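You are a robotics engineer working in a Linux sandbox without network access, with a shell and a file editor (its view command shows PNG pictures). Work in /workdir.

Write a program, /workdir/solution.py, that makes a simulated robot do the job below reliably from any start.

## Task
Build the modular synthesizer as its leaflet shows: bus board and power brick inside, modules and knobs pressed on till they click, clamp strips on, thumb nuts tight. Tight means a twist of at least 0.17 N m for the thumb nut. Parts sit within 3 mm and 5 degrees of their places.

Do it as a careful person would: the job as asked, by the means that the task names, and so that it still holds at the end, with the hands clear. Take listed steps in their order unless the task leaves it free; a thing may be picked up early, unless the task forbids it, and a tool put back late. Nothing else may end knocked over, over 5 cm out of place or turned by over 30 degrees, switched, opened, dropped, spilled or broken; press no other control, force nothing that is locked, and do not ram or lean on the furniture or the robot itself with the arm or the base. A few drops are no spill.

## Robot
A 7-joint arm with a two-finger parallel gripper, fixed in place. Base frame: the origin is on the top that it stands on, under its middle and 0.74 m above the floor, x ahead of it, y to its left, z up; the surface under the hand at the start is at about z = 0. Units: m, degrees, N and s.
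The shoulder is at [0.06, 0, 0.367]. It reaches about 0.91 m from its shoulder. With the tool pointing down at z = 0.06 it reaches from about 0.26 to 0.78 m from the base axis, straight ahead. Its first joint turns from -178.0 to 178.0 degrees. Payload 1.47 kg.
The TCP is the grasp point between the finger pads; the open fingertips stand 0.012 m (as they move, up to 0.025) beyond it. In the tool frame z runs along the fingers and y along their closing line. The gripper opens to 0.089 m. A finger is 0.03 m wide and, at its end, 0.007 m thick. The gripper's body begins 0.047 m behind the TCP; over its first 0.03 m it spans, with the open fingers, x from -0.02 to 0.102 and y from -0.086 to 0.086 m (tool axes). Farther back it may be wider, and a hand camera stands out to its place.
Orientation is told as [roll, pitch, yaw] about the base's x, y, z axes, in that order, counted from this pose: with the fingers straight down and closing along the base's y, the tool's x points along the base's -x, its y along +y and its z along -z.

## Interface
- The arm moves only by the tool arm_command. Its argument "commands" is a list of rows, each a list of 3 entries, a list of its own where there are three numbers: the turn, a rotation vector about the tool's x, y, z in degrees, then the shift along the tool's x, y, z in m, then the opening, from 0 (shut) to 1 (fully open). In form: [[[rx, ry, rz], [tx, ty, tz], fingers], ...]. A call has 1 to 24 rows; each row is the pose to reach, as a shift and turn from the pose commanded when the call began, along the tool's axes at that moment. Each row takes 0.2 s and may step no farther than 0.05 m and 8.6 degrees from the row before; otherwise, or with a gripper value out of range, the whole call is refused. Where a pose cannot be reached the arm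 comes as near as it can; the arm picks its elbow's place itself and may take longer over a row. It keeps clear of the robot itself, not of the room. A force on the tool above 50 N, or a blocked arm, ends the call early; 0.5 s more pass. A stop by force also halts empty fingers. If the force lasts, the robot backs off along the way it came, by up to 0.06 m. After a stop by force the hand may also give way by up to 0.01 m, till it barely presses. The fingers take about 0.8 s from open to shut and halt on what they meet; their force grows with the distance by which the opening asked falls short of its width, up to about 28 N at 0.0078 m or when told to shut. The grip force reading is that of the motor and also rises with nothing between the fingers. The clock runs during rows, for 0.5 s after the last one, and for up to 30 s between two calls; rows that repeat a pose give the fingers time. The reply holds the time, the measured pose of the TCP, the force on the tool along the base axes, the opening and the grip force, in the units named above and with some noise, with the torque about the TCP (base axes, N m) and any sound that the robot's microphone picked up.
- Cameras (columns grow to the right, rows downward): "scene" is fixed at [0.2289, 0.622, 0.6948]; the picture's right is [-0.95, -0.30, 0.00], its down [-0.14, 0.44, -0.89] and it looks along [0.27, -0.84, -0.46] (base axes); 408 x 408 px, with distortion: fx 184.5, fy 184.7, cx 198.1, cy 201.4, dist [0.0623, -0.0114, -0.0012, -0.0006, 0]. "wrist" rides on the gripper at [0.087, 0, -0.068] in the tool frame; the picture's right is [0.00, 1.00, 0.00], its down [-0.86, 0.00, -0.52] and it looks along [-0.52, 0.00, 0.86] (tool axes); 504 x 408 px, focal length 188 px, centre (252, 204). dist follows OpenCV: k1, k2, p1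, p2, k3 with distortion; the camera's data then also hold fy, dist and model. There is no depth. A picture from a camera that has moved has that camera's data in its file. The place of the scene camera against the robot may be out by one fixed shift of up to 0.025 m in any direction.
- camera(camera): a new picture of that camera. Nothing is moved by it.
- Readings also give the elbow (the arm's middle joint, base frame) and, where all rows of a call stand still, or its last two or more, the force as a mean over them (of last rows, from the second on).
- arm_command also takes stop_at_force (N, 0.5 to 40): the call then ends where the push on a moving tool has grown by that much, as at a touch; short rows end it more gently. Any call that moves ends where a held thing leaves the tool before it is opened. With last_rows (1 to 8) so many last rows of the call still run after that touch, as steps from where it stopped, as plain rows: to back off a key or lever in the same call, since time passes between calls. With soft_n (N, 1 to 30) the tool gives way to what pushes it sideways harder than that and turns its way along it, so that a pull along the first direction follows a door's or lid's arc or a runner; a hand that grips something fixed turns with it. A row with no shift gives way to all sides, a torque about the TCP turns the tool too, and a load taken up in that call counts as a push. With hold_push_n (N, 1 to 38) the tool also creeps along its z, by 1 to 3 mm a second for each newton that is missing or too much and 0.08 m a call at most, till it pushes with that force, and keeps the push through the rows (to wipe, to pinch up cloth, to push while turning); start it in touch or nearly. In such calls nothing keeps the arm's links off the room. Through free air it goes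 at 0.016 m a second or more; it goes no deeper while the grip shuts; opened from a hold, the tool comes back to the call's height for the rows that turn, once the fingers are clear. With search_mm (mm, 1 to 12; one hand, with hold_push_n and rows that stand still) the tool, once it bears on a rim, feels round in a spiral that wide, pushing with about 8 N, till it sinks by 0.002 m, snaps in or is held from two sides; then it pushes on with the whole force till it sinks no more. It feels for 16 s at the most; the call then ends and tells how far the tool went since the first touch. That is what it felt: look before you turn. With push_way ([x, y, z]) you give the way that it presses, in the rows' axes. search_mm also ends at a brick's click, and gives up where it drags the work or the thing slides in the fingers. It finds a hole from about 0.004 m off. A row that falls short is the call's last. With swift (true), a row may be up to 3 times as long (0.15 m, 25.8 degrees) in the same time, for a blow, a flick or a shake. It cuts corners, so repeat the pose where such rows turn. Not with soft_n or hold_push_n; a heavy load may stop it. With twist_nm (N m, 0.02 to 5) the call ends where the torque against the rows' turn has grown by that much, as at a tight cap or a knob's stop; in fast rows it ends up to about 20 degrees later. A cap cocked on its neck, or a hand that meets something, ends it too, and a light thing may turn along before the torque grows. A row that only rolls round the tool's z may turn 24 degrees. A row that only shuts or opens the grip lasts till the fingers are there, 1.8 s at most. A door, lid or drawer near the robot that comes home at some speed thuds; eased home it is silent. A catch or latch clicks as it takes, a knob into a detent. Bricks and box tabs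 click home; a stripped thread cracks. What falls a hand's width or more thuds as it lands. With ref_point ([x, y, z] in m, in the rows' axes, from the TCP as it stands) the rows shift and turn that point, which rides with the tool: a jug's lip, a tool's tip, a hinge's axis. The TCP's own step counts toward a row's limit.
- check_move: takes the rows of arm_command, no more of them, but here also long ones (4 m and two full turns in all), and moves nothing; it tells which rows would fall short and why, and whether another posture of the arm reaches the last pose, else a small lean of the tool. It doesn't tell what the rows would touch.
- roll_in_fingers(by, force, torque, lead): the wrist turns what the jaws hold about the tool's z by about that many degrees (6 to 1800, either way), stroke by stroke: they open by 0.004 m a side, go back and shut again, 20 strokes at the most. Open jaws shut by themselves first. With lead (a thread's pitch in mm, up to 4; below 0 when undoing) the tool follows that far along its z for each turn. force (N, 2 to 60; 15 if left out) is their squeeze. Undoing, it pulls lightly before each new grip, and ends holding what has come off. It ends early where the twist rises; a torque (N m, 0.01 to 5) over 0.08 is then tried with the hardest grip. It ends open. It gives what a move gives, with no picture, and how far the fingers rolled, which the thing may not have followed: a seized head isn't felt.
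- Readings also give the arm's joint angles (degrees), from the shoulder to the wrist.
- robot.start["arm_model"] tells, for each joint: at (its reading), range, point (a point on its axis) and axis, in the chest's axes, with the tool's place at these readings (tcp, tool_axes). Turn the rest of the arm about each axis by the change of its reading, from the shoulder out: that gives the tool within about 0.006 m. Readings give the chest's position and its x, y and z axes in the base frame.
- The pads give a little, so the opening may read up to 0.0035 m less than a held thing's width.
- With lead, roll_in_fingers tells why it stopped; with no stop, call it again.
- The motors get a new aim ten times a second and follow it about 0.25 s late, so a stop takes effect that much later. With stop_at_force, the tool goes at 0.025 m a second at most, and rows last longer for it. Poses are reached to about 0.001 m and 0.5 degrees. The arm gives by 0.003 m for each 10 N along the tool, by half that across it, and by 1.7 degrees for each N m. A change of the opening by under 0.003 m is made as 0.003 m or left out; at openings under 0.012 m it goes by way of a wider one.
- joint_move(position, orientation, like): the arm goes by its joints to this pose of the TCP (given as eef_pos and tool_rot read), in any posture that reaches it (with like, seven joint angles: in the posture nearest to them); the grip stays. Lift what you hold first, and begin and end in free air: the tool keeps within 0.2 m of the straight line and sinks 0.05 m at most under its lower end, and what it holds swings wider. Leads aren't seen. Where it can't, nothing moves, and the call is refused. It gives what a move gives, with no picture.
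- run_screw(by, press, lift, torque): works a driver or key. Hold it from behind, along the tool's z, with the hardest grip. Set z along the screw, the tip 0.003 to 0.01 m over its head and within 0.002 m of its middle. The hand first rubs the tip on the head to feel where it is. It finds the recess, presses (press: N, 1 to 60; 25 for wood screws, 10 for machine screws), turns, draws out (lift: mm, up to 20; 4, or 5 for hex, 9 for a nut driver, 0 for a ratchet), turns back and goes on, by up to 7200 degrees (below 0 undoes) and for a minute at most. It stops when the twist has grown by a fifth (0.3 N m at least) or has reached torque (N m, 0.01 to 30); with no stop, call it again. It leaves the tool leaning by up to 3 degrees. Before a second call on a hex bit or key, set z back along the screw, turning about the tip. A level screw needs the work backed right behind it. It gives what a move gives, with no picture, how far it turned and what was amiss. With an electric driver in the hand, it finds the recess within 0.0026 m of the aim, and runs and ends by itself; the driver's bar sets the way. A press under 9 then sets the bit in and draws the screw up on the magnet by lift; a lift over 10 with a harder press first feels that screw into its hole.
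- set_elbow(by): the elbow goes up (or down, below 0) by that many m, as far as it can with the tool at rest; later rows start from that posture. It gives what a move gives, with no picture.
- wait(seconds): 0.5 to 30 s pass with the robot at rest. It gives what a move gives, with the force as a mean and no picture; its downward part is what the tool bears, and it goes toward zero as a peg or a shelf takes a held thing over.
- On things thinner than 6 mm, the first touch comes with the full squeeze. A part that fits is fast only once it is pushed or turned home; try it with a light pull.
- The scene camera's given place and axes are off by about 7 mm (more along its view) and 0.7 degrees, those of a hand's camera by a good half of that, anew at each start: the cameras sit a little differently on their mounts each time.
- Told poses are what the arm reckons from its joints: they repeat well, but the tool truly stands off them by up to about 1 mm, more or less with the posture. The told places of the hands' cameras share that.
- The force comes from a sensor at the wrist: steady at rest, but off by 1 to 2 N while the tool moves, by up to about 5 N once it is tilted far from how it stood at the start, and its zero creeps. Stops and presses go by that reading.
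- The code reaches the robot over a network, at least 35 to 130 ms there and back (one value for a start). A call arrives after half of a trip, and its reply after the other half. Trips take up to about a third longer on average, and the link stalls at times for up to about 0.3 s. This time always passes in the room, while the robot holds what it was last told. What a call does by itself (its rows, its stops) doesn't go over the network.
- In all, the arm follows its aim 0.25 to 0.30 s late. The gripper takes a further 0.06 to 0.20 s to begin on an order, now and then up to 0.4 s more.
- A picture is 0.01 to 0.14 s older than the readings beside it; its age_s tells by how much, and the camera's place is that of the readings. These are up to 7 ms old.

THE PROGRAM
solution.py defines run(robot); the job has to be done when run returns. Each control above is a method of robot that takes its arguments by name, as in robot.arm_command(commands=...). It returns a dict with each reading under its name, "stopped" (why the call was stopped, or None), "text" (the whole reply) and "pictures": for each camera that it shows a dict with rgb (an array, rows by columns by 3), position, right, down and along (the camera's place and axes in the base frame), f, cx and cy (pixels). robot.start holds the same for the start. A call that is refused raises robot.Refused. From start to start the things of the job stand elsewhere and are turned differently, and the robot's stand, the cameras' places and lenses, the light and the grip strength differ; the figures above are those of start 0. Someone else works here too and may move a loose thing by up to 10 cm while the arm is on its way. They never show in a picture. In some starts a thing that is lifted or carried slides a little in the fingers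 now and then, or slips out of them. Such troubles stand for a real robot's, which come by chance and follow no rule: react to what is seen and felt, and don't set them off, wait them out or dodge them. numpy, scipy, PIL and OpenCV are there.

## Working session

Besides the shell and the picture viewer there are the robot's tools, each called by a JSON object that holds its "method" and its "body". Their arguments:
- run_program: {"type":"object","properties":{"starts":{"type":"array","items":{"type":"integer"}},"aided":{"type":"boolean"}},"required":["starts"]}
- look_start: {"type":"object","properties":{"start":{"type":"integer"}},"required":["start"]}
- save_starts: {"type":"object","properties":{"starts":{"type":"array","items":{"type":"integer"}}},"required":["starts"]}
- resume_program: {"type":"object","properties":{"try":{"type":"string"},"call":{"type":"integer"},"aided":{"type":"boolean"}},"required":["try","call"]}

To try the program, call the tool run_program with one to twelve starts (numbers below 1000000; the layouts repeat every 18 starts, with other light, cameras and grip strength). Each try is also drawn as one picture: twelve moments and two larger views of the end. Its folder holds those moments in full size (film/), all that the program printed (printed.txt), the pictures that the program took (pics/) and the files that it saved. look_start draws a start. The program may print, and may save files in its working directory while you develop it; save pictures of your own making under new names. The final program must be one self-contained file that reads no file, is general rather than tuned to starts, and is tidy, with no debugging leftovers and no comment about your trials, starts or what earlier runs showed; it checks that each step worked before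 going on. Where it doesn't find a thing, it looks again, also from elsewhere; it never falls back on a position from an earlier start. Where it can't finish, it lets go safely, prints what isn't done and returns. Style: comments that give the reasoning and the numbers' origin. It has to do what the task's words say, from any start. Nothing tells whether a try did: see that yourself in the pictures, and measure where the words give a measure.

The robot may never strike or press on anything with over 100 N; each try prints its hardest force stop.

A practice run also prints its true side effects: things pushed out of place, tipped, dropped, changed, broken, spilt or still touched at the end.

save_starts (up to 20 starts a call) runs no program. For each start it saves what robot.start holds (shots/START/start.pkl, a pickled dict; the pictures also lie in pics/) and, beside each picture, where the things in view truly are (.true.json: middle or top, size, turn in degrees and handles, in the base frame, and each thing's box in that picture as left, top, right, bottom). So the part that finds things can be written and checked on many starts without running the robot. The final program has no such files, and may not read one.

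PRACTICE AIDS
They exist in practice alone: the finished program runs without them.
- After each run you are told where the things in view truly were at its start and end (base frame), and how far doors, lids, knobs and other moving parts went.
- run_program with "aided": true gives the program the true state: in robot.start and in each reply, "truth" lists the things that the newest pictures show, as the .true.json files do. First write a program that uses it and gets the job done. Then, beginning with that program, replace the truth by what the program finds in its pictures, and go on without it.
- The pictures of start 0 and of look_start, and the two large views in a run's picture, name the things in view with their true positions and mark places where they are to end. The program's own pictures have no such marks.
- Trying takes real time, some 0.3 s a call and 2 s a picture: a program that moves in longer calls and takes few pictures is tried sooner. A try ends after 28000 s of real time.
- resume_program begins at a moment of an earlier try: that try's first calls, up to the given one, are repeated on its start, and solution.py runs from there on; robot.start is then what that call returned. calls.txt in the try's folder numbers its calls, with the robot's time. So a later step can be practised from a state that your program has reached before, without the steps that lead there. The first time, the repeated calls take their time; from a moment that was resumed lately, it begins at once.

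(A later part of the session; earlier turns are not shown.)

```bash
cd /workdir; cat dev/src/30_vision.py
```

```text
# ----------------------------------------------------------------------------------------------
# Seeing: wire models of the things are matched to the edges in the hand camera's pictures
# ----------------------------------------------------------------------------------------------

# What changes on stepping over an edge into a thing, as weights on relative red, green and blue.
# Weights that sum to zero see a hue and are blind to shadows.
ANY = (0, 0, 0)
BRIGHTER = (0.58, 0.58, 0.58)
DARKER = (-0.58, -0.58, -0.58)
GREENER = (-2.0, 2.4, -0.4)
GOLDEN = (1.05, 0.75, -1.8)
GOLD_ON_BLACK = (1.2, 0.4, -0.4)
BLACK_ON_GREEN = (0.3, -1.4, 0.0)

SEEN = 0.45     # least support of a thing that is there: about half of its edges are plain to see
LIKELY, SURE = 0.6, 0.7      # supports that chance likenesses seldom and hardly ever reach

# Middle and half width of the hue in degrees, then the least and most saturation.
COLOURS = {"red": (0, 16, 0.22, 1), "yellow": (43, 21, 0.42, 1), "blue": (221, 18, 0.33, 1),
           "green": (135, 38, 0.27, 1), "brass": (42, 20, 0.42, 1), "grey": (0, 180, 0, 0.3),
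           "black": (0, 180, 0, 0.45)}


def has_colour(rgb, name):
    hue, width, least, most = COLOURS[name]
    hsv = cv2.cvtColor(rgb.reshape(-1, 1, 3), cv2.COLOR_RGB2HSV).reshape(rgb.shape)
    return (np.abs(wrap(hsv[..., 0] - hue)) <= width) & (hsv[..., 1] >= least) & (hsv[..., 1] <= most)


class Shape:
    """Wire model of a thing, with its origin under its middle.

    Every edge sample is a row of seven vectors: its place, the edge's direction, the way into
    the thing, the colour key, the normals of the two faces that meet there, and a last one whose
    first entry says that the edge shows only where it is part of the outline."""

    def __init__(self, name, top, symmetry):
        self.name = name
        self.top = top              # height of the face that is searched for
        self.symmetry = symmetry    # the turn after which it looks the same; 0 if round
        self.samples = np.zeros((0, 7, 3))
        self.marks = np.zeros((0, 2, 3))        # places of print, and the step from each to plain ground
        self.blocks, self.solids = [], []       # both are in the hand's way, but only blocks hide edges
        self.barrels, self.paints = [], []
        self.holds = []
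        self.levels = (2.0,)        # heights at which it may be lying: table and tray floor are 0 and 4
        self.tilts = []             # for a tumbled part: the turns in which it is searched for
        self.guesses = []           # turns about its middle by which a first sighting may be wrong
        self.part = self            # the upright shape of the same part
        self.lies = [self]          # the shapes of all the ways in which the part may come to lie
        self.righting = None        # for a fallen part: the turn that brings it to the lie before
        self.proof = SEEN           # the support that it takes to believe in it

    @property
    def bulk(self):
        return np.array(self.blocks + self.solids)

    @property
    def height(self):
        return self.bulk[:, 1, 2].max()

    @property
    def radius(self):
        return np.abs(self.bulk[:, :, :2]).max()

    def spins(self):
        """The turns about its axis that leave it looking the same."""
        return [turn(z=angle) for angle in range(0, 360, self.symmetry or 15)]

    def joined(self, parts):
        """This shape with others set on it, each at a place and not turned."""
        whole = Shape(self.name, self.top, self.symmetry)
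        whole.levels = self.levels
        for part, place in [(self, np.zeros(3))] + parts:
            whole.samples = np.concatenate([whole.samples, part.samples + np.eye(7)[:, :1] * place])
            whole.marks = np.concatenate([whole.marks, part.marks + np.eye(2)[:, :1] * place])
            whole.blocks += [block + place for block in part.blocks]
            whole.solids += [solid + place for solid in part.solids]
        return whole

    def laid(self, how, top, symmetry):
        """A shape made of barrels, turned by `how` through right angles and put on the ground."""
        shape = Shape(self.name, top, symmetry)
        how = shift(*-apply(how, self.height / 2 * UP)) @ how
        how = shift(z=-lowest(how, self.bulk)) @ how
        shape.samples = np.concatenate([self.samples[:, :6] @ how[:3, :3].T, self.samples[:, 6:]], 1)
        shape.samples[:, 0] += how[:3, 3]
        shape.samples[:, 3] = self.samples[:, 3]
        shape.solids = [np.sort(apply(how, solid), 0) for solid in self.solids]
        shape.barrels = [(how, *barrel[1:]) for barrel in self.barrels]
        shape.paints = [(colour, apply(how, spots)) for colour, spots in self.paints]
        return shape

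    def may_lie_as(self, fallen, righting=None):
        """A fallen part shows little more than an outline, and so needs better proof."""
        fallen.part, fallen.levels, fallen.righting, fallen.proof = self, self.levels, righting, self.proof + 0.15
        self.lies.append(fallen)

    def _add(self, place, along, inward, key, face, other, outline=False):
        rows = np.broadcast_arrays(place, along, inward, key, face, other, (outline, 0, 0))
        self.samples = np.concatenate([self.samples, np.stack(rows, 1)])

    def edge(self, a, b, inward, key=ANY, face=UP, other=UP, outline=False, spacing=4.0):
        a, b = np.array(a, float), np.array(b, float)
        count = np.clip(round(norm(b - a) / spacing), 2, 18)    # or long edges would drown the details
        s = np.linspace(1.5, norm(b - a) - 1.5, count)[:, None]
        self._add(a + s * unit(b - a), unit(b - a), inward, key, face, other, outline)

    def rectangle(self, x, y, z, key=ANY, face=UP, **style):
        (x0, y0, _), (x1, y1, _) = box(x, y, 0)
        corners = np.array([(x0, y0, z), (x1, y0, z), (x1, y1, z), (x0, y1, z)])
        for a, b in zip(corners, np.roll(corners, -1, 0)):
            inward = np.cross(UP, unit(b - a))
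            self.edge(a, b, inward + 0.5 * (UP - face), key, face, -inward, **style)

    def cuboid(self, x, y, z, key, spacing=4.0):
        """A block that shows only by its outline."""
        (x0, y0, z0), (x1, y1, z1) = block = box(x, y, z)
        self.blocks.append(block)
        self.rectangle(x, y, z1, key, outline=True, spacing=spacing)
        self.rectangle(x, y, z0, key, -UP, outline=True, spacing=spacing)
        for px, sx in ((x0, -1), (x1, 1)):
            for py, sy in ((y0, -1), (y1, 1)):
                self.edge((px, py, z0), (px, py, z1), (-sx, -sy, 0), key, (sx, 0, 0), (0, sy, 0), True, spacing)

    def ring(self, x, y, z, radius, key=ANY, face=UP, rim=False, count=12):
        """A circle on a face, or a barrel's rim."""
        angle = np.arange(count) * 2 * np.pi / count
        out = np.stack([np.cos(angle), np.sin(angle), 0 * angle], 1)
        self._add((x, y, z) + radius * out, np.cross(UP, out), -out - rim * face, key, face, out if rim else face, rim)

    def barrel(self, radius, low, high, key):
        """An upright cylinder that shows only by its outline."""
        self.barrels.append((np.eye(4), radius, low, high, key))
        self.solids.append(box(radius, radius, (low, high)))
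        self.ring(0, 0, low, radius, key, -UP, True, round(2 * radius))
        self.ring(0, 0, high, radius, key, UP, True, round(2 * radius))

    def paint(self, colour, xs, ys, z):
        self.paints.append((colour, np.array([(x, y, z) for x in xs for y in ys], float)))

    def mark(self, xs, ys, z, step):
        self.marks = np.concatenate([self.marks, [((x, y, z), step) for x in xs for y in ys]])

    def bare(self, spots, eye):
        """The spots of paint that the eye can judge: not hidden, nor seen so flat that they mirror."""
        return spots[~blocked(eye, spots + 0.5 * UP, self.blocks) & (unit(eye - spots)[:, 2] > 0.45)]

    def seen_from(self, eye):
        """The edge samples that an eye at this place, in the thing's frame, can see."""
        rows = self.samples
        facing = (rows[:, 4:6] * (eye - rows[:, :1])).sum(2) > 0
        rows = rows[np.where(rows[:, 6, 0] > 0, facing[:, 0] != facing[:, 1], facing.any(1))]
        rows = rows[~blocked(eye, rows[:, 0], [b + [[0.4], [-0.4]] for b in self.blocks]), :4]
        for frame, radius, low, high, key in self.barrels:
            x, y, z = apply(inv(frame), eye)
            if np.hypot(x, y) > 0.3 * abs(z) + radius:      # else its sides are a mere pixel or two long
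                for angle in np.arctan2(y, x) + np.array([-1, 1]) * np.arccos(radius / np.hypot(x, y)):
                    out, axis = frame[:3, :3] @ (np.cos(angle), np.sin(angle), 0), frame[:3, 2]
                    rows = np.concatenate([rows, [[frame[:3, 3] + radius * out + s * axis, axis, -out, key]
                                                  for s in np.arange(low + 2, high - 1, 3)]])
        for frame, radius, low, high, _ in self.barrels[:-1]:       # each may hide the ones after it
            rays = apply(inv(frame), rows[:, 0] + np.arange(1, 16)[:, None, None] * unit(eye - rows[:, 0]))
            inside = (norm(rays[..., :2]) < radius - 0.4) & (np.abs(rays[..., 2] * 2 - low - high) < high - low - 0.8)
            rows = rows[~inside.any(0)]
        return rows


class Camera:
    """How the hand camera truly sits against its told pose; found by calibration."""

    def __init__(self):
        self.error = np.eye(4)


class View:
    """One picture of the hand camera, with the tool's pose and opening at that moment."""

    def __init__(self, picture, camera, tool, width):
        self.image = np.asarray(picture["rgb"], np.float32)
        self.camera = camera
        axes = np.array([picture[name] for name in ("right", "down", "along")]).T
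        self.told = pose(Rotation.from_matrix(axes).as_matrix(), np.array(picture["position"]) / MM)
        self.focal = picture["f"]
        self.centre = np.array([picture["cx"], picture["cy"]]) - 0.5    # pixel 0 spans 0 to 1
        self.cover = [(tool, gripper_blocks(width)[:-1])]     # poses and blocks that hide part of the view

    @property
    def pose(self):
        return self.told @ self.camera.error

    def behind(self, cover):
        """The same view with more of it hidden."""
        view = copy(self)
        view.cover = self.cover + cover
        return view

    def project(self, points, T=np.eye(4)):
        q = apply(inv(self.pose) @ T, points)
        return self.centre + self.focal * q[..., :2] / np.maximum(q[..., 2:], 1.0)

    def sample(self, pixels):
        grid = pixels.reshape(len(pixels), -1, 2).astype(np.float32)
        colours = cv2.remap(self.image, grid, None, cv2.INTER_CUBIC, borderMode=cv2.BORDER_REPLICATE)
        return np.clip(colours, 0, 255).reshape(pixels.shape[:-1] + (3,))

    def shows(self, points, T=np.eye(4)):
        """Which points are inside the picture and not behind the gripper or other cover."""
        pixels = self.project(points, T)
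        seen = ((pixels > 3) & (pixels < np.array(self.image.shape[1::-1]) - 4)).all(1)
        for frame, blocks in self.cover:
            eye = apply(inv(frame), self.pose[:3, 3])
            seen[seen] = ~blocked(eye, apply(inv(frame) @ T, points[seen]), blocks)
        return seen

    def edges(self, shape, T, reach):
        """Looks for each visible model edge within `reach` pixels along its normal. Gives the
        model points, their normals in the picture, the pixels found and how clear each edge is."""
        rows = shape.seen_from(apply(inv(T), self.pose[:3, 3]))
        rows = rows[self.shows(rows[:, 0], T)]
        if not len(rows):
            return np.zeros((0, 3)), np.zeros((0, 2)), np.zeros((0, 2)), np.zeros(0)
        points, keys = rows[:, 0], rows[:, 3]
        pixels = self.project(points, T)
        along = unit(self.project(points + rows[:, 1], T) - pixels)
        normal = along[:, ::-1] * (1, -1)
        normal *= np.sign(((self.project(points + rows[:, 2], T) - pixels) * normal).sum(1))[:, None]
        s = np.arange(-np.ceil(2 * reach) - 3, np.ceil(2 * reach) + 4) / 2
        lines = pixels[:, None] + s[:, None] * normal[:, None]
        profile = sum(self.sample(lines + k * along[:, None]) for k in (-1.2, 0, 1.2)) / 3
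        # Dividing by the local colour makes an edge in shadow count as much as one in the light;
        # the 15 grey levels keep the grain of black surfaces from counting.
        slope = (profile[:, 3:] - profile[:, :-3]) / (profile.mean(1, keepdims=True) + 15)
        s = (s[3:] + s[:-3]) / 2
        strength = np.where(keys.any(1)[:, None], (slope * keys[:, None]).sum(2), norm(slope))
        left, mid, right = strength[:, :-2], strength[:, 1:-1], strength[:, 2:]
        peak = np.where((mid >= left) & (mid > right), np.maximum(mid, 0), 0)
        best = (np.sqrt(peak) * np.exp(-(s[1:-1] / reach) ** 2)).argmax(1)
        pick = np.arange(len(best)), best
        bend = np.maximum(2 * mid[pick] - left[pick] - right[pick], 1e-6)
        offset = s[1:-1][best] + 0.25 * np.clip((right[pick] - left[pick]) / bend, -1, 1)
        clear = peak[pick] ** 2 / (peak[pick] ** 2 + 0.1 ** 2)
        return points, normal, pixels + offset[:, None] * normal, clear

    def support(self, shape, T):
        """From 0 to 1: how well the picture bears out the shape at this pose."""
        points, normal, found, clear = self.edges(shape, T, 2.0)
        eye = apply(inv(T), self.pose[:3, 3])
        if len(points) < 12 or unit(eye)[2] < 0.4 and not (shape.barrels or shape.tilts):
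            return 0.0      # a flat thing seen edge on is a mere line
        match = clear * np.exp(-(norm(found - self.project(points, T)) / 1.1) ** 4)
        # Edges of both main directions must match, or any straight rim would pass for a long thing.
        weights = (normal @ np.linalg.eigh(normal.T @ normal)[1]) ** 2 + 0.02
        score = np.sqrt(np.prod(match @ weights / weights.sum(0)))
        for colour, spots in shape.paints:
            spots = shape.bare(spots[self.shows(spots, T)], eye)
            if len(spots):
                score *= min(1.0, has_colour(self.sample(self.project(spots, T)), colour).mean() / 0.6)
        return score

    def ink(self, shape, T):
        """How much the shape's marks stand out from the ground beside them."""
        places, steps = shape.marks[:, 0], shape.marks[:, 1]
        eye = apply(inv(T), self.pose[:3, 3])
        seen = np.ones(len(places), bool)
        for k in (-1, 0, 1):
            seen &= self.shows(places + k * steps, T) & ~blocked(eye, places + k * steps + 0.5 * UP, shape.bulk)
        if not seen.any():
            return 0.0
        before, on, after = (self.sample(self.project((places + k * steps)[seen], T)) for k in (-1, 0, 1))
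        # The lesser of the two differences ignores the border of a shadow.
        return np.mean(np.minimum(norm(on - before), norm(on - after)) / (norm(on) + 25))

    def plan(self, T, half, step):
        """The plane z = 0 of the frame T as if seen square on, and which of it is in sight."""
        x, y = (np.arange(-round(h / step), round(h / step) + 1) * step for h in half)
        points = np.stack(np.broadcast_arrays(x[None], y[:, None], 0.0), 2)
        coarse = points[::3, ::3]
        seen = self.shows(coarse.reshape(-1, 3), T).reshape(coarse.shape[:2]).astype(np.float32)
        seen = cv2.resize(seen, points.shape[1::-1]) > 0.99
        return self.sample(self.project(points, T)), seen, points


def fit(views, shape, T, slack, reach=3.0, pivot=np.eye(4), camera=None):
    """Refines the pose T to match the edges in all views. `slack` holds how far it may be off along
    and about the axes of the pivot, a pose on the thing. With a camera, its error is fitted too.

    Blur and shine make a thing look up to half a pixel larger or smaller, which for a nut or knob
    would mean 5 mm in distance. So these may be magnified by about that much in each view."""
    slack = np.r_[slack, (6, 6, 6, 0.7, 0.7, 0.7) if camera else (), [0.5 if shape.barrels else 0.001] * len(views)]
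    probes = np.eye(6) * 0.01
    change = np.zeros(len(slack))
    for span in np.r_[np.geomspace(reach, 1.5, 4 + int(reach)), 1.5, 1.5]:
        matches = [(view, *view.edges(shape, T, span)) for view in views]
        rows, misses, weights = [], [], []
        for own, (view, points, normal, found, clear) in zip(np.eye(len(views)), matches):
            pixels, whole = view.project(points, T), view.project(shape.samples[:, 0], T)
            zoom = ((pixels - whole.mean(0)) * normal).sum(1) / max(norm(whole.std(0)), 1)
            frames = [T @ pivot @ nudge(probe) @ inv(pivot) for probe in probes]
            if camera:
                frames += [view.pose @ nudge(-probe) @ inv(view.pose) @ T for probe in probes]
            moves = [((view.project(points, F) - pixels) * normal).sum(1) / 0.01 for F in frames]
            rows.append(np.c_[np.transpose(moves), np.outer(zoom, own)])
            misses.append(((found - pixels) * normal).sum(1))
            weights.append(clear)
        J, miss, clear = np.concatenate(rows), np.concatenate(misses), np.concatenate(weights)
        step = np.zeros(len(slack))
        for scale in span * np.array([0.8, 0.5, 0.35]):
            weight = clear / (1 + ((miss - J @ step) / scale) ** 2) / scale ** 2
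            step = np.linalg.solve(J.T * weight @ J + np.diag(slack ** -2.0),
                                   J.T @ (weight * miss) - change / slack ** 2)
        change[:-len(views)] += step[:-len(views)]
        T = T @ pivot @ nudge(step[:6]) @ inv(pivot)
        if camera:
            camera.error = camera.error @ nudge(step[6:12])
    return T


def pattern(shape, T, eye, level):
    """The edges of a thing at T as the eye sees them on this level, told in complex numbers: their
    places, their normals and their colour keys, and the spots of each paint. Of a thing that lies
    flat only the upper edges are taken, which look the same from anywhere."""
    eye = eye if shape.tilts else apply(T, 1e5 * UP + (1, 2, 0))

    def mapped(points):
        rays = apply(T, points) - eye
        return (eye + rays * (level - eye[2]) / rays[:, 2:] - T[:3, 3])[:, :2] @ (1, 1j)

    rows = shape.seen_from(apply(inv(T), eye))
    if not shape.tilts:
        rows = rows[(np.abs(rows[:, 0, 2] - shape.top) < (13 if shape.barrels else 2.5)) & (np.abs(rows[:, 1, 2]) < 0.8)]
    places = mapped(rows[:, 0])
    normals = 1j * (mapped(rows[:, 0] + rows[:, 1]) - places)
    normals *= np.sign(((mapped(rows[:, 0] + rows[:, 2]) - places) * normals.conj()).real)
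    paints = [mapped(shape.bare(spots, apply(inv(T), eye))) for _, spots in shape.paints]
    return places, normals, rows[:, 3], paints


def sightings(view, shape, centre, radius, ground, count):
    """Poses near `centre` at which the shape might rest on the height `ground`, best first.

    The picture is mapped on the level of the shape's upper edges. There those edges are a rigid
    pattern, so all places are tried at once by correlation, for one turn after the other."""
    level, size = ground + shape.top, norm(shape.samples[:, 0, :2]).max()
    step = max((view.pose[2, 3] - level) / view.focal, size / 60, radius / 160)
    border, middle = int((size + 40 * bool(shape.tilts)) / step) + 2, int(radius / step)
    image, seen, grid = view.plan(shift(centre[0], centre[1], level), [(border + middle) * step] * 2, step)
    smooth = cv2.GaussianBlur(image, (0, 0), 0.7)
    scale = seen[..., None] / (cv2.GaussianBlur(image, (0, 0), 2.5) + 15)
    slope = (cv2.Sobel(smooth, -1, 1, 0) + 1j * cv2.Sobel(smooth, -1, 0, 1)) * scale / 4
    # Gradients are complex numbers. Squared, they no longer tell which side is the brighter.
    # For each colour key there are 16 maps: how clear an edge is at each of 16 bearings.
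    maps = {}
    for key in set(map(tuple, shape.samples[:, 3])):
        field = slope @ key if any(key) else (slope ** 2).sum(2)
        field = field / (np.abs(field) + (0.12 if any(key) else 0.12 ** 2))
        maps[key] = [cv2.GaussianBlur(np.maximum((field * bearing).real, 0).astype(np.float32), (0, 0), 0.8)
                     for bearing in np.exp(-2j * np.pi * np.arange(16) / 16)]
    masks = [(has_colour(smooth, colour) & seen).astype(np.float32) for colour, _ in shape.paints]
    grid = grid[border:-border, border:-border]

    def mean_over(layers, places):
        corners = np.round([places.imag / step, places.real / step]).astype(int).clip(-border, border) + border
        total = np.zeros(grid.shape[:2], np.float32)
        for layer, row, column in zip(layers, *corners):
            total += layer[row:row + len(total), column:column + len(total)]
        return total / len(places)

    found = []
    for tilt in shape.tilts or [np.eye(4)]:
        rest = shift(centre[0], centre[1], ground - lowest(tilt, shape.bulk))
        best, best_yaw = np.zeros(grid.shape[:2]), np.zeros(grid.shape[:2])
        for yaw in np.arange(0, 180, np.degrees(2.2 * step / size)) if shape.symmetry else [0]:
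            places, normals, keys, paints = pattern(shape, rest @ turn(z=yaw) @ tilt, view.pose[:3, 3], level)
            score = 1.0
            for mask, spots in zip(masks, paints):
                score = score * (np.minimum(1, mean_over([mask] * len(spots), spots) / 0.6) if len(spots) else 1)
            if np.max(score) > 0.5:
                bearings = np.round(np.angle(normals ** np.where(keys.any(1), 1, 2)) * 8 / np.pi).astype(int) % 16
                score = score * mean_over([maps[tuple(key)][k] for key, k in zip(keys, bearings)], places)
                best_yaw[score > best] = yaw
                best = np.maximum(best, score)
        best[norm(grid) > radius] = 0
        for _ in range(count):
            at = np.unravel_index(best.argmax(), best.shape)
            if best[at] > 0.15:
                found.append((best[at], shift(*grid[at][:2]) @ rest @ turn(z=best_yaw[at]) @ tilt))
            offsets = np.abs((grid - grid[at]) @ turn(z=best_yaw[at])[:3, :2])
            best[(offsets < 0.5 * shape.bulk[:, 1, :2].max(0) + 10).all(2)] = 0
    return [T for _, T in sorted(found, key=lambda item: -item[0])[:count + len(shape.tilts)]]


def support(views, shape, T):
    return min(view.support(shape, T) for view in views)


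def settle(views, shape, T, reach=4.0, untouched=False):
    """The pose near T that suits the views best, and its support. A thing is taken to lie flat
    unless a tilted pose does clearly better, as a small tilt is easily read into the grain. Into
    a nut or knob even a large one is, so they count as flat while they are untouched."""
    yaw = 15 if shape.symmetry else 0.01
    middle = shift(z=shape.top)

    def best(starts, slack):
        return max((fit(views, shape, start, slack, reach, middle) for start in starts),
                   key=lambda found: support(views, shape, found))

    guesses = [np.eye(4)] + shape.guesses + shape.tilts * (len(views) > 1)
    starts = [levelled(T @ middle) @ guess @ inv(middle) for guess in guesses]
    flat = best([start for start in starts if tilt_of(start) < 1], (10, 10, 5, 0.01, 0.01, yaw))
    T = best([T if tilt_of(T) > 1 else flat] + [start for start in starts if tilt_of(start) > 1], (10, 10, 10, 15, 15, yaw))
    gain = support(views, shape, T) - support(views, shape, flat)
    if gain < 0.05 or shape.barrels and (untouched or gain < 0.12 or tilt_of(T) < 15):
        T = flat
    if len(shape.marks):    # it looks alike both ways round but for its marks
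        T = max((T, T @ turn(z=180)), key=lambda way: sum(view.ink(shape, way) for view in views))
    return T, support(views, shape, T)


def overlap(shape_a, A, shape_b, B):
    """Whether two things would fill the same space if they stood at the same height."""
    return clearance(grounded(A), shape_a.bulk, grounded(B), shape_b.bulk) < -1.5


def detect(view, shape, centre, radius, count, levels=None):
    """Where the view shows things of this shape round the centre: (pose, support), best first."""
    found = []
    tries = [settle([view], shape, T) for level in levels or shape.levels
             for T in sightings(view, shape, centre, radius, level, count)]
    for T, score in sorted(tries, key=lambda item: -item[1]):
        whole = view.shows(shape.samples[:, 0], T).mean() > 0.75    # a few edges fit almost anywhere
        if score > shape.proof and whole and not any(overlap(shape, T, shape, other) for other, _ in found):
            found.append((T, score))
    return found
```

```bash
cd /workdir; cat dev/src/40_parts.py
```

```text
# ----------------------------------------------------------------------------------------------
# The kit. Sizes were measured in the hand camera's pictures, heights of seats by touch.
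# ----------------------------------------------------------------------------------------------

# A way to take a part: the lowest spot for the middle of the fingertips, the side that the
# camera is on (the jaws close across that), the part's width there, and for a poor hold how many
# degrees of extra lean it is worth to avoid it. A poor hold only serves to set the part down elsewhere.
Hold = namedtuple("Hold", "spot heading width poor", defaults=[0])

PITCH = 40.64                       # 8 units of the Eurorack grid: the width of a module's slot
STUD_X, STUD_Y = 122.0, 58.0
SHAFT_Y = 33.0
REST_HEIGHT = 18.0                  # of the ribs on which the strips and the bus board are laid out


def case_shape():
    """The case; x runs along it, and y from the brick's bay toward the bus board's pins."""
    shape = Shape("case", 50, 360)
    shape.levels = (0.0,)
    shape.blocks.append(box(103, 56, (0, 9)))
    for side in (-1, 1):
        cheek = (side * 102.8, side * 139.6)
        shape.rectangle(cheek, 72.2, 50)
        shape.blocks += [box(cheek, 72.2, (0, 50)), box(103, (side * 56, side * 72.5), (0, 48)),
                         box(103, (side * 65.2, side * 72.5), (0, 50))]
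        for y, z, inward, key in ((56, 48, 1, BRIGHTER), (65.2, 50, 1, BRIGHTER), (72.5, 50, -1, ANY)):
            shape.edge((-100, side * y, z), (100, side * y, z), (0, side * inward, 0), key, spacing=6)
        shape.edge((side * 102.4, -52, 9.5), (side * 102.4, 52, 9.5), (-side, 0, 0), spacing=6)
        shape.ring(side * 61, 26, 12, 6.7, GOLDEN)
        shape.solids.append(box(3, 3, (9, 22)) + (side * 61, 26, 0))
        shape.solids += [box(1.5, (51, 56) * np.array(side), (9, 46)) + (k * PITCH / 2, 0, 0) for k in (-3, -1, 1, 3)]
        for y in (-STUD_Y, STUD_Y):
            shape.ring(side * STUD_X, y, 68, 2.3, count=8)
            shape.solids.append(box(3, 3, (50, 68)) + (side * STUD_X, y, 0))
    shape.rectangle(28.5, (-47.6, -4.6), 14, BRIGHTER)
    shape.rectangle(25.6, (-44.7, -7.5), 14, DARKER)
    shape.solids.append(box(28.5, (-47.6, -4.6), (9, 14)))
    shape.mark((-27, 27), range(-40, -10, 4), 14, (5, 0, 0))
    return shape


def tray_shape(x, y):
    shape = Shape("tray", 12, 180)
    shape.levels = (0.0,)
    shape.blocks.append(box(x, y, (0, 4)))
    for side in (-1, 1):    # the corners are rounded, so the rim's edges stop short of them
        for inset, key in ((0, DARKER), (5.5, BRIGHTER)):
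            a, b = side * (x - inset), side * (y - inset)
            shape.edge((a, 12 - y, 12), (a, y - 12, 12), (-side, 0, 0), key, spacing=6)
            shape.edge((12 - x, b, 12), (x - 12, b, 12), (0, -side, 0), key, spacing=6)
        shape.solids += [box((side * x, side * (x - 5)), y, (0, 12.5)), box(x, (side * y, side * (y - 5)), (0, 12.5))]
    return shape


def bus_shape():
    shape = Shape("bus board", 2, 180)
    shape.levels = (REST_HEIGHT, 6.0)      # on its rest, or half off it
    shape.guesses = [turn(x=angle) for angle in (-40, -20, 20, 40)]
    shape.cuboid(92.3, 20, (0, 2), GREENER)
    for x in PITCH * np.arange(-2, 3):
        shape.cuboid((x - 5, x + 5), 11.3, (2, 12.5), BLACK_ON_GREEN)
        shape.rectangle((x - 2.1, x + 2.1), 10, 12.8, GOLD_ON_BLACK)
    for x in (-61, 61):
        shape.ring(x, 0, 2, 3.4, count=8)
    shape.paint("green", (-71, -51, -27, -14, 14, 27, 51, 71), (-12, 0, 12), 2)
    shape.holds = [Hold((x, 0, 4.5), 90, 10) for x in (0, -PITCH, PITCH)]      # by a header
    return shape


def brick_shape():
    shape = Shape("power brick", 18, 180)
    shape.rectangle(24.4, 17.4, 18.2, BRIGHTER, spacing=3)
    for x, side in product(range(-18, 19, 6), (-1, 1)):      # its seven vents
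        shape.edge((x + 0.9 * side, -12, 18.2), (x + 0.9 * side, 12, 18.2), (-side, 0, 0), DARKER, spacing=6)
    shape.solids.append(box(25, 18, (0, 18)))
    shape.paint("grey", (-21, 21), (-15, 0, 15), 18.2)
    shape.holds = [Hold((0, 0, 8.5), 90, 50), Hold((0, 0, 8.5), 0, 36)]        # above the bay's fence
    for aside in (0, 14, -14, 24, -24):     # where it lies hemmed in: by its top edge or a corner
        shape.holds += [Hold((0, aside, 13), 90, 50, 20 + abs(aside)), Hold((aside, 0, 13), 0, 36, 20 + abs(aside))]
    return shape


def module_shape(name, colour, shafts):
    """A module; its name is printed on the side that goes to the case's front, at y below zero."""
    shape = Shape(f"{name} module", 22, 360)
    shape.rectangle(20, 64.3, 22.2)
    shape.cuboid(4.7, 10.2, (22, 44), DARKER, 3)
    shape.blocks += [box(20, 64.3, (20, 22)), box(16, 54.4, (0, 20))]
    shape.solids += [box(3, (y - 3, y + 3), (22, 37)) for y in shafts]
    # The word at the back is under 13 mm long; the name is 22 mm long with one shaft, 32 with two.
    letters = np.arange(7.5, 10.6 if len(shafts) == 1 else 15.1, 0.75)
    shape.mark(np.r_[-letters, letters], (-17.5, -16.5, -15.5), 22.2, (0, 4.5, 0))
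    if len(shafts) == 1:    # four jacks take the second shaft's place
        shape.mark((-12, -9, -6, 6, 9, 12), (-28, -41), 23, (0, 6.5, 0))
    shape.paint(colour, (-14, 14), (-56, -48, 24, 34, 44, 56), 22.2)
    shape.holds = [Hold((0, 0, 27), heading, width) for heading, width in ((90, 10), (-90, 10), (0, 22), (180, 22))]

    # It may lean on something, lie on its side (79 degrees) or on its handle (125), and then shows its body.
    tumbled = Shape(shape.name, 22, 360)
    tumbled.cuboid(20, 64.3, (20, 22.2), ANY)
    tumbled.cuboid(16, 54.4, (0, 20), ANY)
    tumbled.cuboid(4.7, 10.2, (22, 44), DARKER, 3)
    tumbled.solids, tumbled.marks, tumbled.paints = shape.solids, shape.marks, shape.paints
    tumbled.tilts = [turn(y=side * roll) for roll in (30, 55, 79, 125) for side in (-1, 1)] + [turn(x=20), turn(x=-20)]
    # Where the handle lies against something, only a corner of it can be pinched.
    tumbled.holds = shape.holds + [Hold((x, 0, 27), heading, 22, 2 * abs(x)) for x in (-8, 8, -16, 16) for heading in (0, 180)]
    shape.may_lie_as(tumbled)
    return shape


def strip_shape():
    shape = Shape("clamp strip", 8, 180)
    shape.levels = (REST_HEIGHT, 2.0)
    shape.proof = LIKELY        # rails, rims and the mat's lines all look somewhat like it
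    shape.rectangle(134, 7.9, 8.1)
    for x in (-STUD_X, STUD_X):
        shape.ring(x, 0, 8.1, 3.9, DARKER)
    shape.blocks.append(box(134, 8, (0, 8)))
    shape.paint("grey", range(-110, 111, 20), (0,), 8.1)
    # Half a slot off its middle the fingers pass between two shafts, and the camera sees one hole.
    shape.holds = [Hold((PITCH / 2, 0, 2), 0, 16), Hold((PITCH / 2, 0, 2), 180, 16)]
    shape.holds += [Hold((x, 0, 2), heading, 16, x) for x in (80, 110, 128) for heading in (0, 180)]

    on_edge = Shape(shape.name, 16, 180)
    on_edge.cuboid(134, 4, (0, 16), ANY)
    on_edge.rectangle(134, 4, 16.1)
    on_edge.paint("grey", range(-110, 111, 20), (0,), 16.1)
    on_edge.holds = [Hold((x, 0, 5), heading, 8, x) for x in (0, 80, 110, 128) for heading in (0, 180)]
    shape.may_lie_as(on_edge, turn(x=45))       # from 27 degrees on it falls flat by itself
    return shape


def add_falls(shape, radius, depth):
    """A round part may lie on its side, with its top toward +x, or on its head. A quarter turn in
    the hand brings it one lie nearer to upright. On its side it is taken at the top's end, so that
    the fingers reach only a few mm below it once it stands. Next to a wall it is taken with the
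    fingers' edge, since they are wider than it is."""
    by_edge = [Hold((x, 0, 3.5), 0, 2 * radius, 30) for x in (8, -8)]
    shape.holds += by_edge
    side = shape.laid(turn(y=90), radius, 360)
    side.guesses = [turn(z=angle) for angle in range(45, 360, 45)]
    side.holds = [Hold((6, 0, 2.5), heading, 2 * radius) for heading in (180, 0)]
    side.holds += [Hold((x, 0, 3.5), heading, 2 * radius, 30) for x in (12, -8) for heading in (180, 0)]
    side.holds += [Hold((0, y, 3.5), heading, shape.height, 40) for y in (0, 8, -8) for heading in (90, -90)]
    shape.may_lie_as(side, turn(y=-80))
    head = shape.laid(turn(y=180), depth, 0)
    head.holds = [Hold((0, 0, 2.5), heading, 2 * radius) for heading in (180, 0)] + by_edge
    shape.may_lie_as(head, turn(y=-87))


def nut_shape():
    """A knurled head, 9 mm high, on a narrow boss."""
    shape = Shape("thumb nut", 14, 0)
    shape.barrel(12.1, 5.3, 14.2, GOLDEN)
    shape.barrel(7, 0, 5.3, ANY)
    for z, face in ((14.2, UP), (0, -UP)):
        shape.ring(0, 0, z, 3, DARKER, face, count=14)
    shape.paint("brass", (-7, -4, 4, 7), (-6, 6), 10)
    shape.holds = [Hold((0, 0, 3.5), 0, 24)]
    add_falls(shape, 12, 10)
    return shape


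def knob_shape():
    shape = Shape("knob", 17, 0)
    shape.barrel(9.9, 0, 16.5, DARKER)
    shape.ring(0, 0, 17.3, 7.5, BRIGHTER, count=24)
    shape.ring(0, 0, 0, 3.2, ANY, -UP, count=8)
    shape.solids.append(box(7.5, 7.5, (16.5, 17)))
    shape.paint("black", (-3, 3), (-3, 3), 12)
    shape.holds = [Hold((0, 0, 4.5), 0, 20)]
    add_falls(shape, 10, 17)
    return shape


CASE, BUS, BRICK, STRIP, NUT, KNOB = case_shape(), bus_shape(), brick_shape(), strip_shape(), nut_shape(), knob_shape()
TRAYS = (tray_shape(120.5, 148.5), tray_shape(105.5, 93.5))
# The modules from left to right, as the leaflet shows them: name, colour and the shafts' places.
RACK = (("red", "red", (-SHAFT_Y, SHAFT_Y)), ("blue", "blue", (SHAFT_Y,)), ("yellow", "yellow", (-SHAFT_Y, SHAFT_Y)),
        ("green", "green", (SHAFT_Y,)), ("white", "grey", (SHAFT_Y,)))

# A part's place in the case; by how much it stands above that when only set down; how far it slides
# down its pins, fence, ribs, stud or shaft to get there; and what takes it home.
Seat = namedtuple("Seat", "shape place proud guided finish")

# The leaflet's steps. It has the knobs last, and they would leave the fingers no room at the strips.
STEPS = (
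    [Seat(BUS, (0, 26, 13), 0, 9, None), Seat(BRICK, (0, -26, 8), 0, 6, None)],
    [Seat(module_shape(*module), ((k - 2) * PITCH, 0, 28), 0.9, 17, "press") for k, module in enumerate(RACK)],
    [Seat(STRIP, (0, y, 50), 0, 18, None) for y in (STUD_Y, -STUD_Y)],
    [Seat(NUT, (x * STUD_X, y * STUD_Y, 58), 5.3, 4.7, "tighten") for x, y in ((-1, 1), (1, -1), (1, 1), (-1, -1))],
    [Seat(KNOB, ((k - 2) * PITCH, y, 52), 1.0, 12, "press") for k, module in enumerate(RACK) for y in module[2]],
)
SEATS = [seat for step in STEPS for seat in step]

FIXTURES = np.array([box(2000, 2000, (-50, 0)), *STAND])        # the table and the robot
# The leaflets stand behind the mat; the hand keeps out of that part of the bench, told in the case's frame.
LEAFLETS = np.array([box(900, (335, 700), (0, 300))])
```

```bash
cd /workdir; cat dev/src/45_scene.py
```

```text
# ----------------------------------------------------------------------------------------------
# What is where, and the looking that keeps this up to date
# ----------------------------------------------------------------------------------------------

# Where loose things are looked for: places in the case's frame and the distance to look from.
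# First beside the case and before it, then all round, then all round from closer by.
NEAR_BY = ((-290, -50, 300), (0, -220, 300), (290, -50, 300))
ALL_ROUND = NEAR_BY + tuple((x, y, 300) for x, y in ((0, 0), (250, 150), (0, 150), (-250, 150), (-250, -220), (250, -220)))
CLOSE_BY = tuple(product((70, 220, 370, -70, -220, -370), (-200, -20, 160), (200,)))
SEEMING = range(-18, 19, 6)     # heights at which the table may seem to be before the camera is calibrated


class Thing:
    """A shape at a pose, with the view that last showed it there and that view's support."""

    def __init__(self, shape, place, view=None, score=1.0):
        self.shape, self.pose, self.view, self.score = shape, place, view, score
        self.lies = [shape]     # the lies that later pictures may show it in

    @property
    def centre(self):
        return apply(self.pose, self.shape.top * UP)

    @property
    def credit(self):
        """Its support, less a little for a fallen lie, which is the rarer case."""
        return self.score - 0.03 * (self.shape is not self.shape.part)

    @property
    def trust(self):
        """Its support, less what its lie draws more easily from chance likenesses."""
        return self.score - (self.shape.proof - self.shape.part.proof)

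    def excludes(self, other):
        """Whether this sighting and another cannot both be true: they are at one place, or would be
        if this one's distance is misjudged. Large parts of two kinds may lie on each other."""
        a, b = self.shape, other.shape
        if a.part is not b.part and not (a.barrels or b.barrels):
            return False
        ray = self.view.pose[:3, 3] - self.centre
        level = shift(*(other.centre - self.centre)[2] * ray / ray[2]) @ self.pose
        return overlap(a, self.pose, b, other.pose) or a.part is b.part and overlap(a, level, b, other.pose)


class Scene:
    def __init__(self, arm):
        self.arm = arm
        self.camera = Camera()
        self.mount = None       # the camera in the tool frame
        self.bench = None       # the case's pose as first seen
        self.case = None
        self.built = []         # the seats that are filled
        self.loose = []
        self.upset = set()      # the parts of which one may have fallen over
        self.visits = []        # the places to which the hand has gone for a part
        self.trays = {}
        self.overviews = []

    def seat_pose(self, seat, proud=0.0):
        return self.case.pose @ shift(*seat.place) @ shift(z=proud)

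    def set_built(self, seats):
        self.built = seats
        self.case.shape = CASE.joined([(seat.shape, np.array(seat.place, float)) for seat in seats])

    def besides(self, thing):
        return [other for other in self.loose if other is not thing]

    def room(self, T, blocks, loose=None):
        """The room between blocks at the pose T and everything known, or only some loose things."""
        near = [thing for thing in [self.case, *self.trays.values(), *(self.loose if loose is None else loose)]
                if thing.trust > LIKELY - 0.05 and norm((thing.pose - T)[:2, 3]) < 1.5 * thing.shape.radius + 200]
        return min([clearance(T, blocks, np.eye(4), FIXTURES), clearance(T, blocks, self.bench, LEAFLETS)]
                   + [clearance(T, blocks, thing.pose, thing.shape.bulk) for thing in near])

    def floor_under(self, point):
        """The height of the table, a tray's floor or the case at this point."""
        tops = [0.0]
        for thing in [self.case, *self.trays.values()]:
            place = apply(inv(thing.pose), point)[:2]
            tops += [high[2] for low, high in thing.shape.blocks if (low[:2] < place).all() and (place < high[:2]).all()]
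        return max(tops)

    def is_possible(self, shape, T, view, doubt):
        """Whether a loose thing can be at T, if its height is in doubt by so much. It cannot be in
        the table or the case, nor in line with its built like, nor float higher than on the rest."""
        underside = apply(T, np.array(list(product((-0.6, 0, 0.6), (-0.6, 0, 0.6), (0,)))) * shape.bulk.max((0, 1)))
        eye = view.pose[:3, 3]
        sight = unit(apply(T, shape.top * UP) - eye)
        built = [self.seat_pose(seat, seat.shape.top)[:3, 3] for seat in self.built if seat.shape is shape.part]
        others = [thing for thing in self.loose if thing.shape.part is not shape.part]
        return (all(spot[2] > self.floor_under(spot) - doubt for spot in underside)
                and clearance(T, shape.bulk, self.case.pose, np.array(self.case.shape.blocks)) > -doubt - 2
                and all(norm(np.cross(place - eye, sight)) > 9 for place in built)
                and self.room(shift(z=-doubt - (15 if shape.barrels else 25)) @ T, shape.bulk, others) < 0)

    def screen(self):
        """The case as cover in a view; a little smaller, lest it hide the foot of what stands on it."""
        return self.case.pose, [block + [[1, 1, 0], [-1, -1, -3]] for block in self.case.shape.blocks]

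    def hidden(self, target, tool):
        """The share of the 20 mm round a target that the case hides from the camera at this pose."""
        frame, blocks = self.screen()
        spots = target + 10 * np.array([(0, 0, 0), (1, 0, 0), (-1, 0, 0), (0, 1, 0), (0, -1, 0)])
        return blocked((inv(frame) @ tool @ self.mount)[:3, 3], apply(inv(frame), spots), blocks).mean()

    def snap(self):
        arm = self.arm
        view = View(arm.robot.camera(camera="wrist")["pictures"]["wrist"], self.camera, arm.tool, arm.width)
        self.mount = inv(arm.tool) @ view.pose
        return view

    def look(self, target, distance, along=None, unlike=None, aslant=False):
        """Takes a picture of the target from about this distance, if possible with the direction
        `along` across the picture, which is its wider way, from another side than `unlike`, and
        if `aslant` from 35 degrees or more off the vertical."""
        arm, options = self.arm, []
        bearing = arm.kin.polar(shift(*target))[1]
        for offset, outward, farther in product(range(-165, 166, 15), range(-45, 46, 15), (1, 1.3)):
            T = turn(z=bearing) @ turn(y=-outward) @ hand(offset)
            # 18 degrees above the camera's axis the target is well clear of the fingers.
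            sight = (T @ self.mount)[:3, :3] @ unit(np.array([0, -0.33, 1]))
            T[:3, 3] = target - farther * distance * sight - (T @ self.mount)[:3, 3]
            cost = (abs(outward) / 20 + 8 * (1 + sight[2]) + 5 * farther + abs(offset) / 100
                    + abs(arm.kin.roll(T) - arm.joints[6]) / 200 + 20 * self.hidden(target, T))
            if aslant:
                cost += 30 * max(0, -sight[2] - np.cos(np.radians(35)))
            if along is not None:
                cost += 2 * abs(np.cos(np.radians(bearing + offset - along)))
            if unlike:
                cost += 20 * max(0, 0.35 - norm(sight - unit(target - unlike.pose[:3, 3])))
            options.append((cost, T))
        for _, T in sorted(options, key=lambda option: option[0]):
            if self.room(T, gripper_blocks(arm.opening)) > 20 and arm.kin.reaches(T):
                arm.travel(T)
                return self.snap()
        raise Trouble("there is no place to look from")

    # -- the case

    def find_case(self):
        """Pans over the bench from 330 mm up, which is above the standing leaflets."""
        for bearing in (-40, -5, -75, 30, 65, -40):
            self.arm.swing(turn(z=bearing) @ shift(400, 0, 330) @ hand(0, 20))
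            found = detect(self.snap(), CASE, apply(turn(z=bearing), (450, 0, 0)), 280, 3, SEEMING[::3])
            if found and found[0][1] > LIKELY:
                with suppress(Trouble):
                    self.bench = self.calibrate(grounded(found[0][0]))
                    self.case = Thing(CASE, self.bench)
                    return
                self.arm.travel(self.arm.overhead(self.arm.aim, 300))
        raise Trouble("the case is not to be seen")

    def calibrate(self, case):
        """The camera sits several mm off its told place. With the wrist turned five ways over
        the case, only the right correction lets all pictures show the case at one place."""
        arm = self.arm
        bearing = arm.kin.polar(case)[1]
        corners = np.array(list(product((-100, 100), (-70, 70), (50,))))
        views, seen = [], []
        self.camera.error = np.eye(4)
        for out, z, offset, lean in ((0, 170, -110, 0), (-40, 140, -20, 20), (50, 120, 0, 0), (0, 170, 70, 0),
                                     (0, 120, 150, 0)):
            arm.travel(shift(*case[:2, 3], z) @ turn(z=bearing) @ shift(out) @ hand(offset, lean))
            view = self.snap()
            tries = [min((T, T @ turn(z=180)), key=lambda way: gap(way, case)[1])
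                     for level in SEEMING for T in sightings(view, CASE, case[:3, 3], 50, level, 1)]
            T = max((fit([view], CASE, T, (10, 10, 10, 2, 2, 3), 5) for T in tries),
                    key=lambda found: view.support(CASE, found), default=case)
            if view.support(CASE, T) > LIKELY:
                views.append(view)
                seen.append(apply(inv(view.pose) @ T, corners))
        if len(views) < 4:
            raise Trouble("the case is not where it was")

        def misses(x):
            told = [apply(inv(view.told @ nudge(x[6:])) @ case @ nudge(x[:6]), corners) for view in views]
            return np.r_[np.ravel(told) - np.ravel(seen), 10 * x[2:5]]      # the case stands on the table

        x = least_squares(misses, np.zeros(12), loss="soft_l1").x
        self.camera.error = nudge(x[6:])
        case = settle(views, CASE, case @ nudge(x[:6]))[0]
        for reach in (4, 2):
            case = fit(views, CASE, grounded(case), (9, 9, 0.05, 0.05, 0.05, 3), reach, camera=self.camera)
        if np.median([view.support(CASE, case) for view in views]) < LIKELY:    # at some postures the arm is 1 mm off
            raise Trouble("the pictures of the case do not agree")
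        return case

    def track_case(self, view):
        """Measures the case in this view, so that it shares the arm's small errors at this posture.
        If it has been moved it is found again, and False is returned."""
        case = self.case
        T = fit([view], case.shape, grounded(case.pose), (5, 5, 1.5, 0.2, 0.2, 2), 4)
        if view.support(case.shape, T) > 0.55:      # with only its long edges matched it gets about half
            case.pose = T
            return True
        for distance in (300, 380):
            view = self.look(case.centre, distance, yaw_of(case.pose))
            for T, _ in detect(view, case.shape, case.centre, distance - 150, 3)[:1]:
                case.pose = grounded(min((T, T @ turn(z=180)), key=lambda way: gap(way, case.pose)[1]))
                return False
        raise Trouble("the case is not to be seen")

    def sits(self, seat, view, proud=0.0):
        """Whether the part is seen in its seat, well within the task's 3 mm and 5 degrees: in this
        view, or else from one of two other sides."""
        shape = seat.shape
        for again in range(3):
            if again:
                view = self.look(self.seat_pose(seat, shape.top)[:3, 3], max(150, 1.4 * shape.radius), unlike=view)
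            hidden = [(self.seat_pose(seat, proud), shape.bulk)] * (seat not in self.built)
            if self.track_case(view.behind(hidden)):
                place = self.seat_pose(seat, proud)
                T = fit([view], shape, place, (3, 3, 0.7, 0.5, 0.5, 3 if shape.symmetry else 0.01), 3)
                distance, angle = gap(T, place)
                if view.support(shape, T) > SEEN and distance < 2.5 and angle < 3:
                    return True
        return False

    # -- the loose things

    def visited(self, thing):
        return sum(norm((place - thing.centre)[:2]) < 15 for place in self.visits)

    def merit(self, thing):
        """The trust in a sighting, which sinks with each visit in vain."""
        return thing.trust - 0.04 * self.visited(thing)

    def bar(self, part):
        """The merit of the last sighting that is needed to fill all open seats of this part."""
        merits = [self.merit(thing) for thing in self.loose if thing.shape.part is part and thing.view]
        count = sum(seat.shape is part and seat not in self.built for seat in SEATS)
        return sorted(merits + [0] * count)[-count] if count else 1

    def lose(self, thing):
        """Notes that a thing has left the hand, and that no picture has shown it since."""
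        thing.view = None
        if thing not in self.loose:
            self.loose.append(thing)

    def forget_moved(self, view, centre, radius):
        """Drops the things round the centre that this view shows to be gone. Gives their kinds."""
        gone = [thing for thing in self.loose
                if thing.view and thing.view.image is not view.image and norm((thing.centre - centre)[:2]) < radius
                and view.shows(thing.shape.samples[:, 0], thing.pose).all()
                and settle([view], thing.shape, thing.pose)[1] < SEEN < thing.trust - 0.2]
        self.loose = [thing for thing in self.loose if thing not in gone]
        return {thing.shape.part for thing in gone}

    def note(self, view, part, centre, radius, over_case):
        """Adds the parts of this kind that the view shows. Of two rival sightings the likelier stays,
        and a part that was seen upright and has not been touched since is still upright."""
        lies = part.lies if part in self.upset else [part]
        levels = part.levels + ((52.0,) if part.barrels else (28.0, 50.0)) * int(over_case)
        view = view.behind([self.screen()])
        if part in self.upset:      # a falling part may have knocked another aside and lie in its place
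            for other in self.forget_moved(view, centre, radius) - {part}:
                self.upset.add(other)
                self.note(view, other, centre, radius, over_case)
        for shape in lies:
            for T, score in detect(view, shape, centre, radius, 9 if part.barrels else 6 if part is STRIP else 3, levels):
                thing = Thing(shape, T, view, score)
                rivals = [other for other in self.loose if thing.excludes(other)]
                thing.lies = [part] if any(rival.lies == [part] for rival in rivals) else lies
                likelier = all(thing.credit + 0.1 * (rival.shape.part is part and rival.view is not view) > rival.credit
                               for rival in rivals)
                if likelier and shape in thing.lies and self.is_possible(shape, T, view, 12):
                    self.loose = [other for other in self.loose if other not in rivals] + [thing]
        bar = self.bar(part)
        if bar > SURE:      # there are no spare parts, so the clearly weaker sightings are false
            self.loose = [thing for thing in self.loose if thing.shape.part is not part or thing.trust > bar - 0.1]

    def survey(self, parts, spots):
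        """Looks over these spots till there is a sure sighting for every seat of these parts."""
        for x, y, distance in spots:
            wanted = [part for part in parts if self.bar(part) <= SURE]
            if not wanted:
                break
            centre = apply(self.bench, (x, y, 10))
            if self.arm.kin.polar(shift(*centre))[0] < 160:     # the robot itself stands there
                continue
            try:
                view = self.look(centre, distance, yaw_of(self.bench) + (90 if abs(x) > 280 else 0))
            except Trouble:
                continue
            self.overviews.append(view)
            for shape in TRAYS:
                for T, score in detect(view, shape, centre, 110, 2)[:1]:
                    if score > max(LIKELY, self.trays[shape].score - 0.1 if shape in self.trays else 0):
                        self.trays[shape] = Thing(shape, grounded(T), view, score)
            for part in wanted:
                self.note(view, part, centre, 0.6 * distance, np.hypot(x, y) < 100)

    def rested(self, shape, T, view):
        """T brought down on the floor under it and fitted to this view, if it is about there or a large
        thing then fits better. The arm's errors of 1 mm make the height from two views doubtful by
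        three times as much, or more."""
        floor = self.floor_under(T[:3, 3])
        height, rise = abs(T[2, 3] - floor), shape.radius * np.radians(tilt_of(T))     # of its middle and its end
        ray = view.pose[:3, 3] - apply(T, shape.top * UP)
        rest = shift(*(floor - T[2, 3]) * ray / ray[2]) @ levelled(T)
        rest = fit([view], shape, rest, (3, 3, 0.01, 0.01, 0.01, 2 if shape.symmetry else 0.01), 3)
        if shape.barrels:
            return rest if rise < 1 and height < (10 if floor < 5 else 2.5) else T
        better = tilt_of(T) < 12 and height < 16 and view.support(shape, rest) > max(view.support(shape, T) + 0.05, SURE)
        return rest if better or rise < 2.5 and height < 2.5 else T

    def confirm(self, thing, view):
        """Whether this view and the one before show the thing at one place, which then is its pose."""
        if thing.view is None:
            return False
        # One picture tells the direction of a small thing far better than its distance.
        ray = thing.view.pose[:3, 3] - thing.centre
        view = view.behind([self.screen()])
        views, options = [thing.view, view], []
        for shape in thing.lies:
            start = thing.pose if shape is thing.shape else levelled(thing.pose)
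            for rise in (0, 8, -8, 16, -16, 26):
                T, score = settle(views, shape, shift(*rise * ray / ray[2]) @ start, 5, thing.lies == [shape])
                mean = np.mean([each.support(shape, T) for each in views])
                level = shape.tilts and tilt_of(T) < 10     # that is not tumbled, but upright
                if score > SEEN and mean > shape.proof and not level and self.is_possible(shape, T, view, 5):
                    options.append(Thing(shape, T, view, mean))
                    if score > SURE:
                        break
        if not options:     # the arm's errors may part the two views by 3 mm, too much for a common fit
            T, score = settle([view], thing.shape, thing.pose, 5, thing.lies == [thing.shape])
            distance, angle = gap(T @ shift(z=thing.shape.top), thing.pose @ shift(z=thing.shape.top))
            if score > max(LIKELY, thing.shape.proof) and distance < 4 and angle < 5 and self.is_possible(thing.shape, T, view, 5):
                options.append(Thing(thing.shape, T, view, score))
        if options:
            best = max(options, key=lambda option: option.credit)
            thing.shape, thing.view, thing.score = best.shape, view, best.score
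            thing.pose = self.rested(best.shape, best.pose, view)
        return bool(options)

    def locate(self, part, near):
        """A loose part of this kind that two pictures have just shown. One that is at the seat or was
        lost comes first, and one close by is preferred, as these may be in the way."""
        def rank(thing):
            distance = norm((thing.centre - near)[:2])
            return (distance > 20 or self.visited(thing) > 4, thing.view is not None,
                    -self.merit(thing) - 0.3 * (distance < 70))

        searches = [ALL_ROUND, CLOSE_BY]
        for attempt in range(16):
            thing = min((thing for thing in self.loose if thing.shape.part is part), key=rank, default=None)
            # A fresh search does more good than a long chase after weak sightings.
            if searches and (thing is None or self.merit(thing) < SURE and attempt + self.visited(thing) > 3):
                self.survey([part], searches.pop(0))
                self.upset.add(part)
                continue
            if thing is None:
                break
            if thing.view:
                self.visits.append(thing.centre)
            else:
                self.upset.add(part)
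            along = yaw_of(thing.pose) + 90 * (np.abs(part.bulk[..., 1]).max() == part.radius)
            fresh = thing.view and norm(thing.view.pose[:3, 3] - thing.centre) < 250
            view = None
            with suppress(Trouble):
                # From straight above, a nut on its head is much like an upright one.
                view = self.look(thing.centre, max(150, 1.4 * part.radius) + 90 * (thing.view is None),
                                 along if part.radius > 30 else None, thing.view if fresh else None, len(thing.lies) > 2)
            if view and self.confirm(thing, view):
                return thing
            self.loose.remove(thing)
            self.visits += [thing.centre] * bool(thing.view)     # a sighting that fails counts twice
            if view:
                self.note(view, part, thing.centre, 160, norm((self.case.pose - thing.pose)[:2, 3]) < 300)
        raise Trouble(f"no {part.name} is to be found")

    def roughness(self, T, shape):
        """How far from plain the top round a thing at T is in a survey picture. It is 1 where
        something known lies near, where no picture shows it, and where a knob or nut would not stand out."""
        margin = np.array([[-25, -25, 1], [25, 25, 0]])
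        if self.room(T, np.array([shape.bulk.min((0, 1)), shape.bulk.max((0, 1))])[None] + margin) > 0.5:
            for view in sorted(reversed(self.overviews), key=lambda view: norm((view.pose - T)[:2, 3]) // 50)[:3]:
                image, seen, _ = view.plan(T, shape.bulk[:, 1, :2].max(0) + 25, 3.0)
                alike = {KNOB: image.mean() < 90, NUT: (image @ GOLDEN).mean() > 0.45 * image.mean()}
                if seen.all() and not alike.get(shape.part):
                    fine, coarse = (cv2.GaussianBlur(image, (0, 0), sigma) for sigma in (1, 3))
                    return (norm(fine - coarse) / (norm(coarse) + 25)).max()
        return 1.0
```

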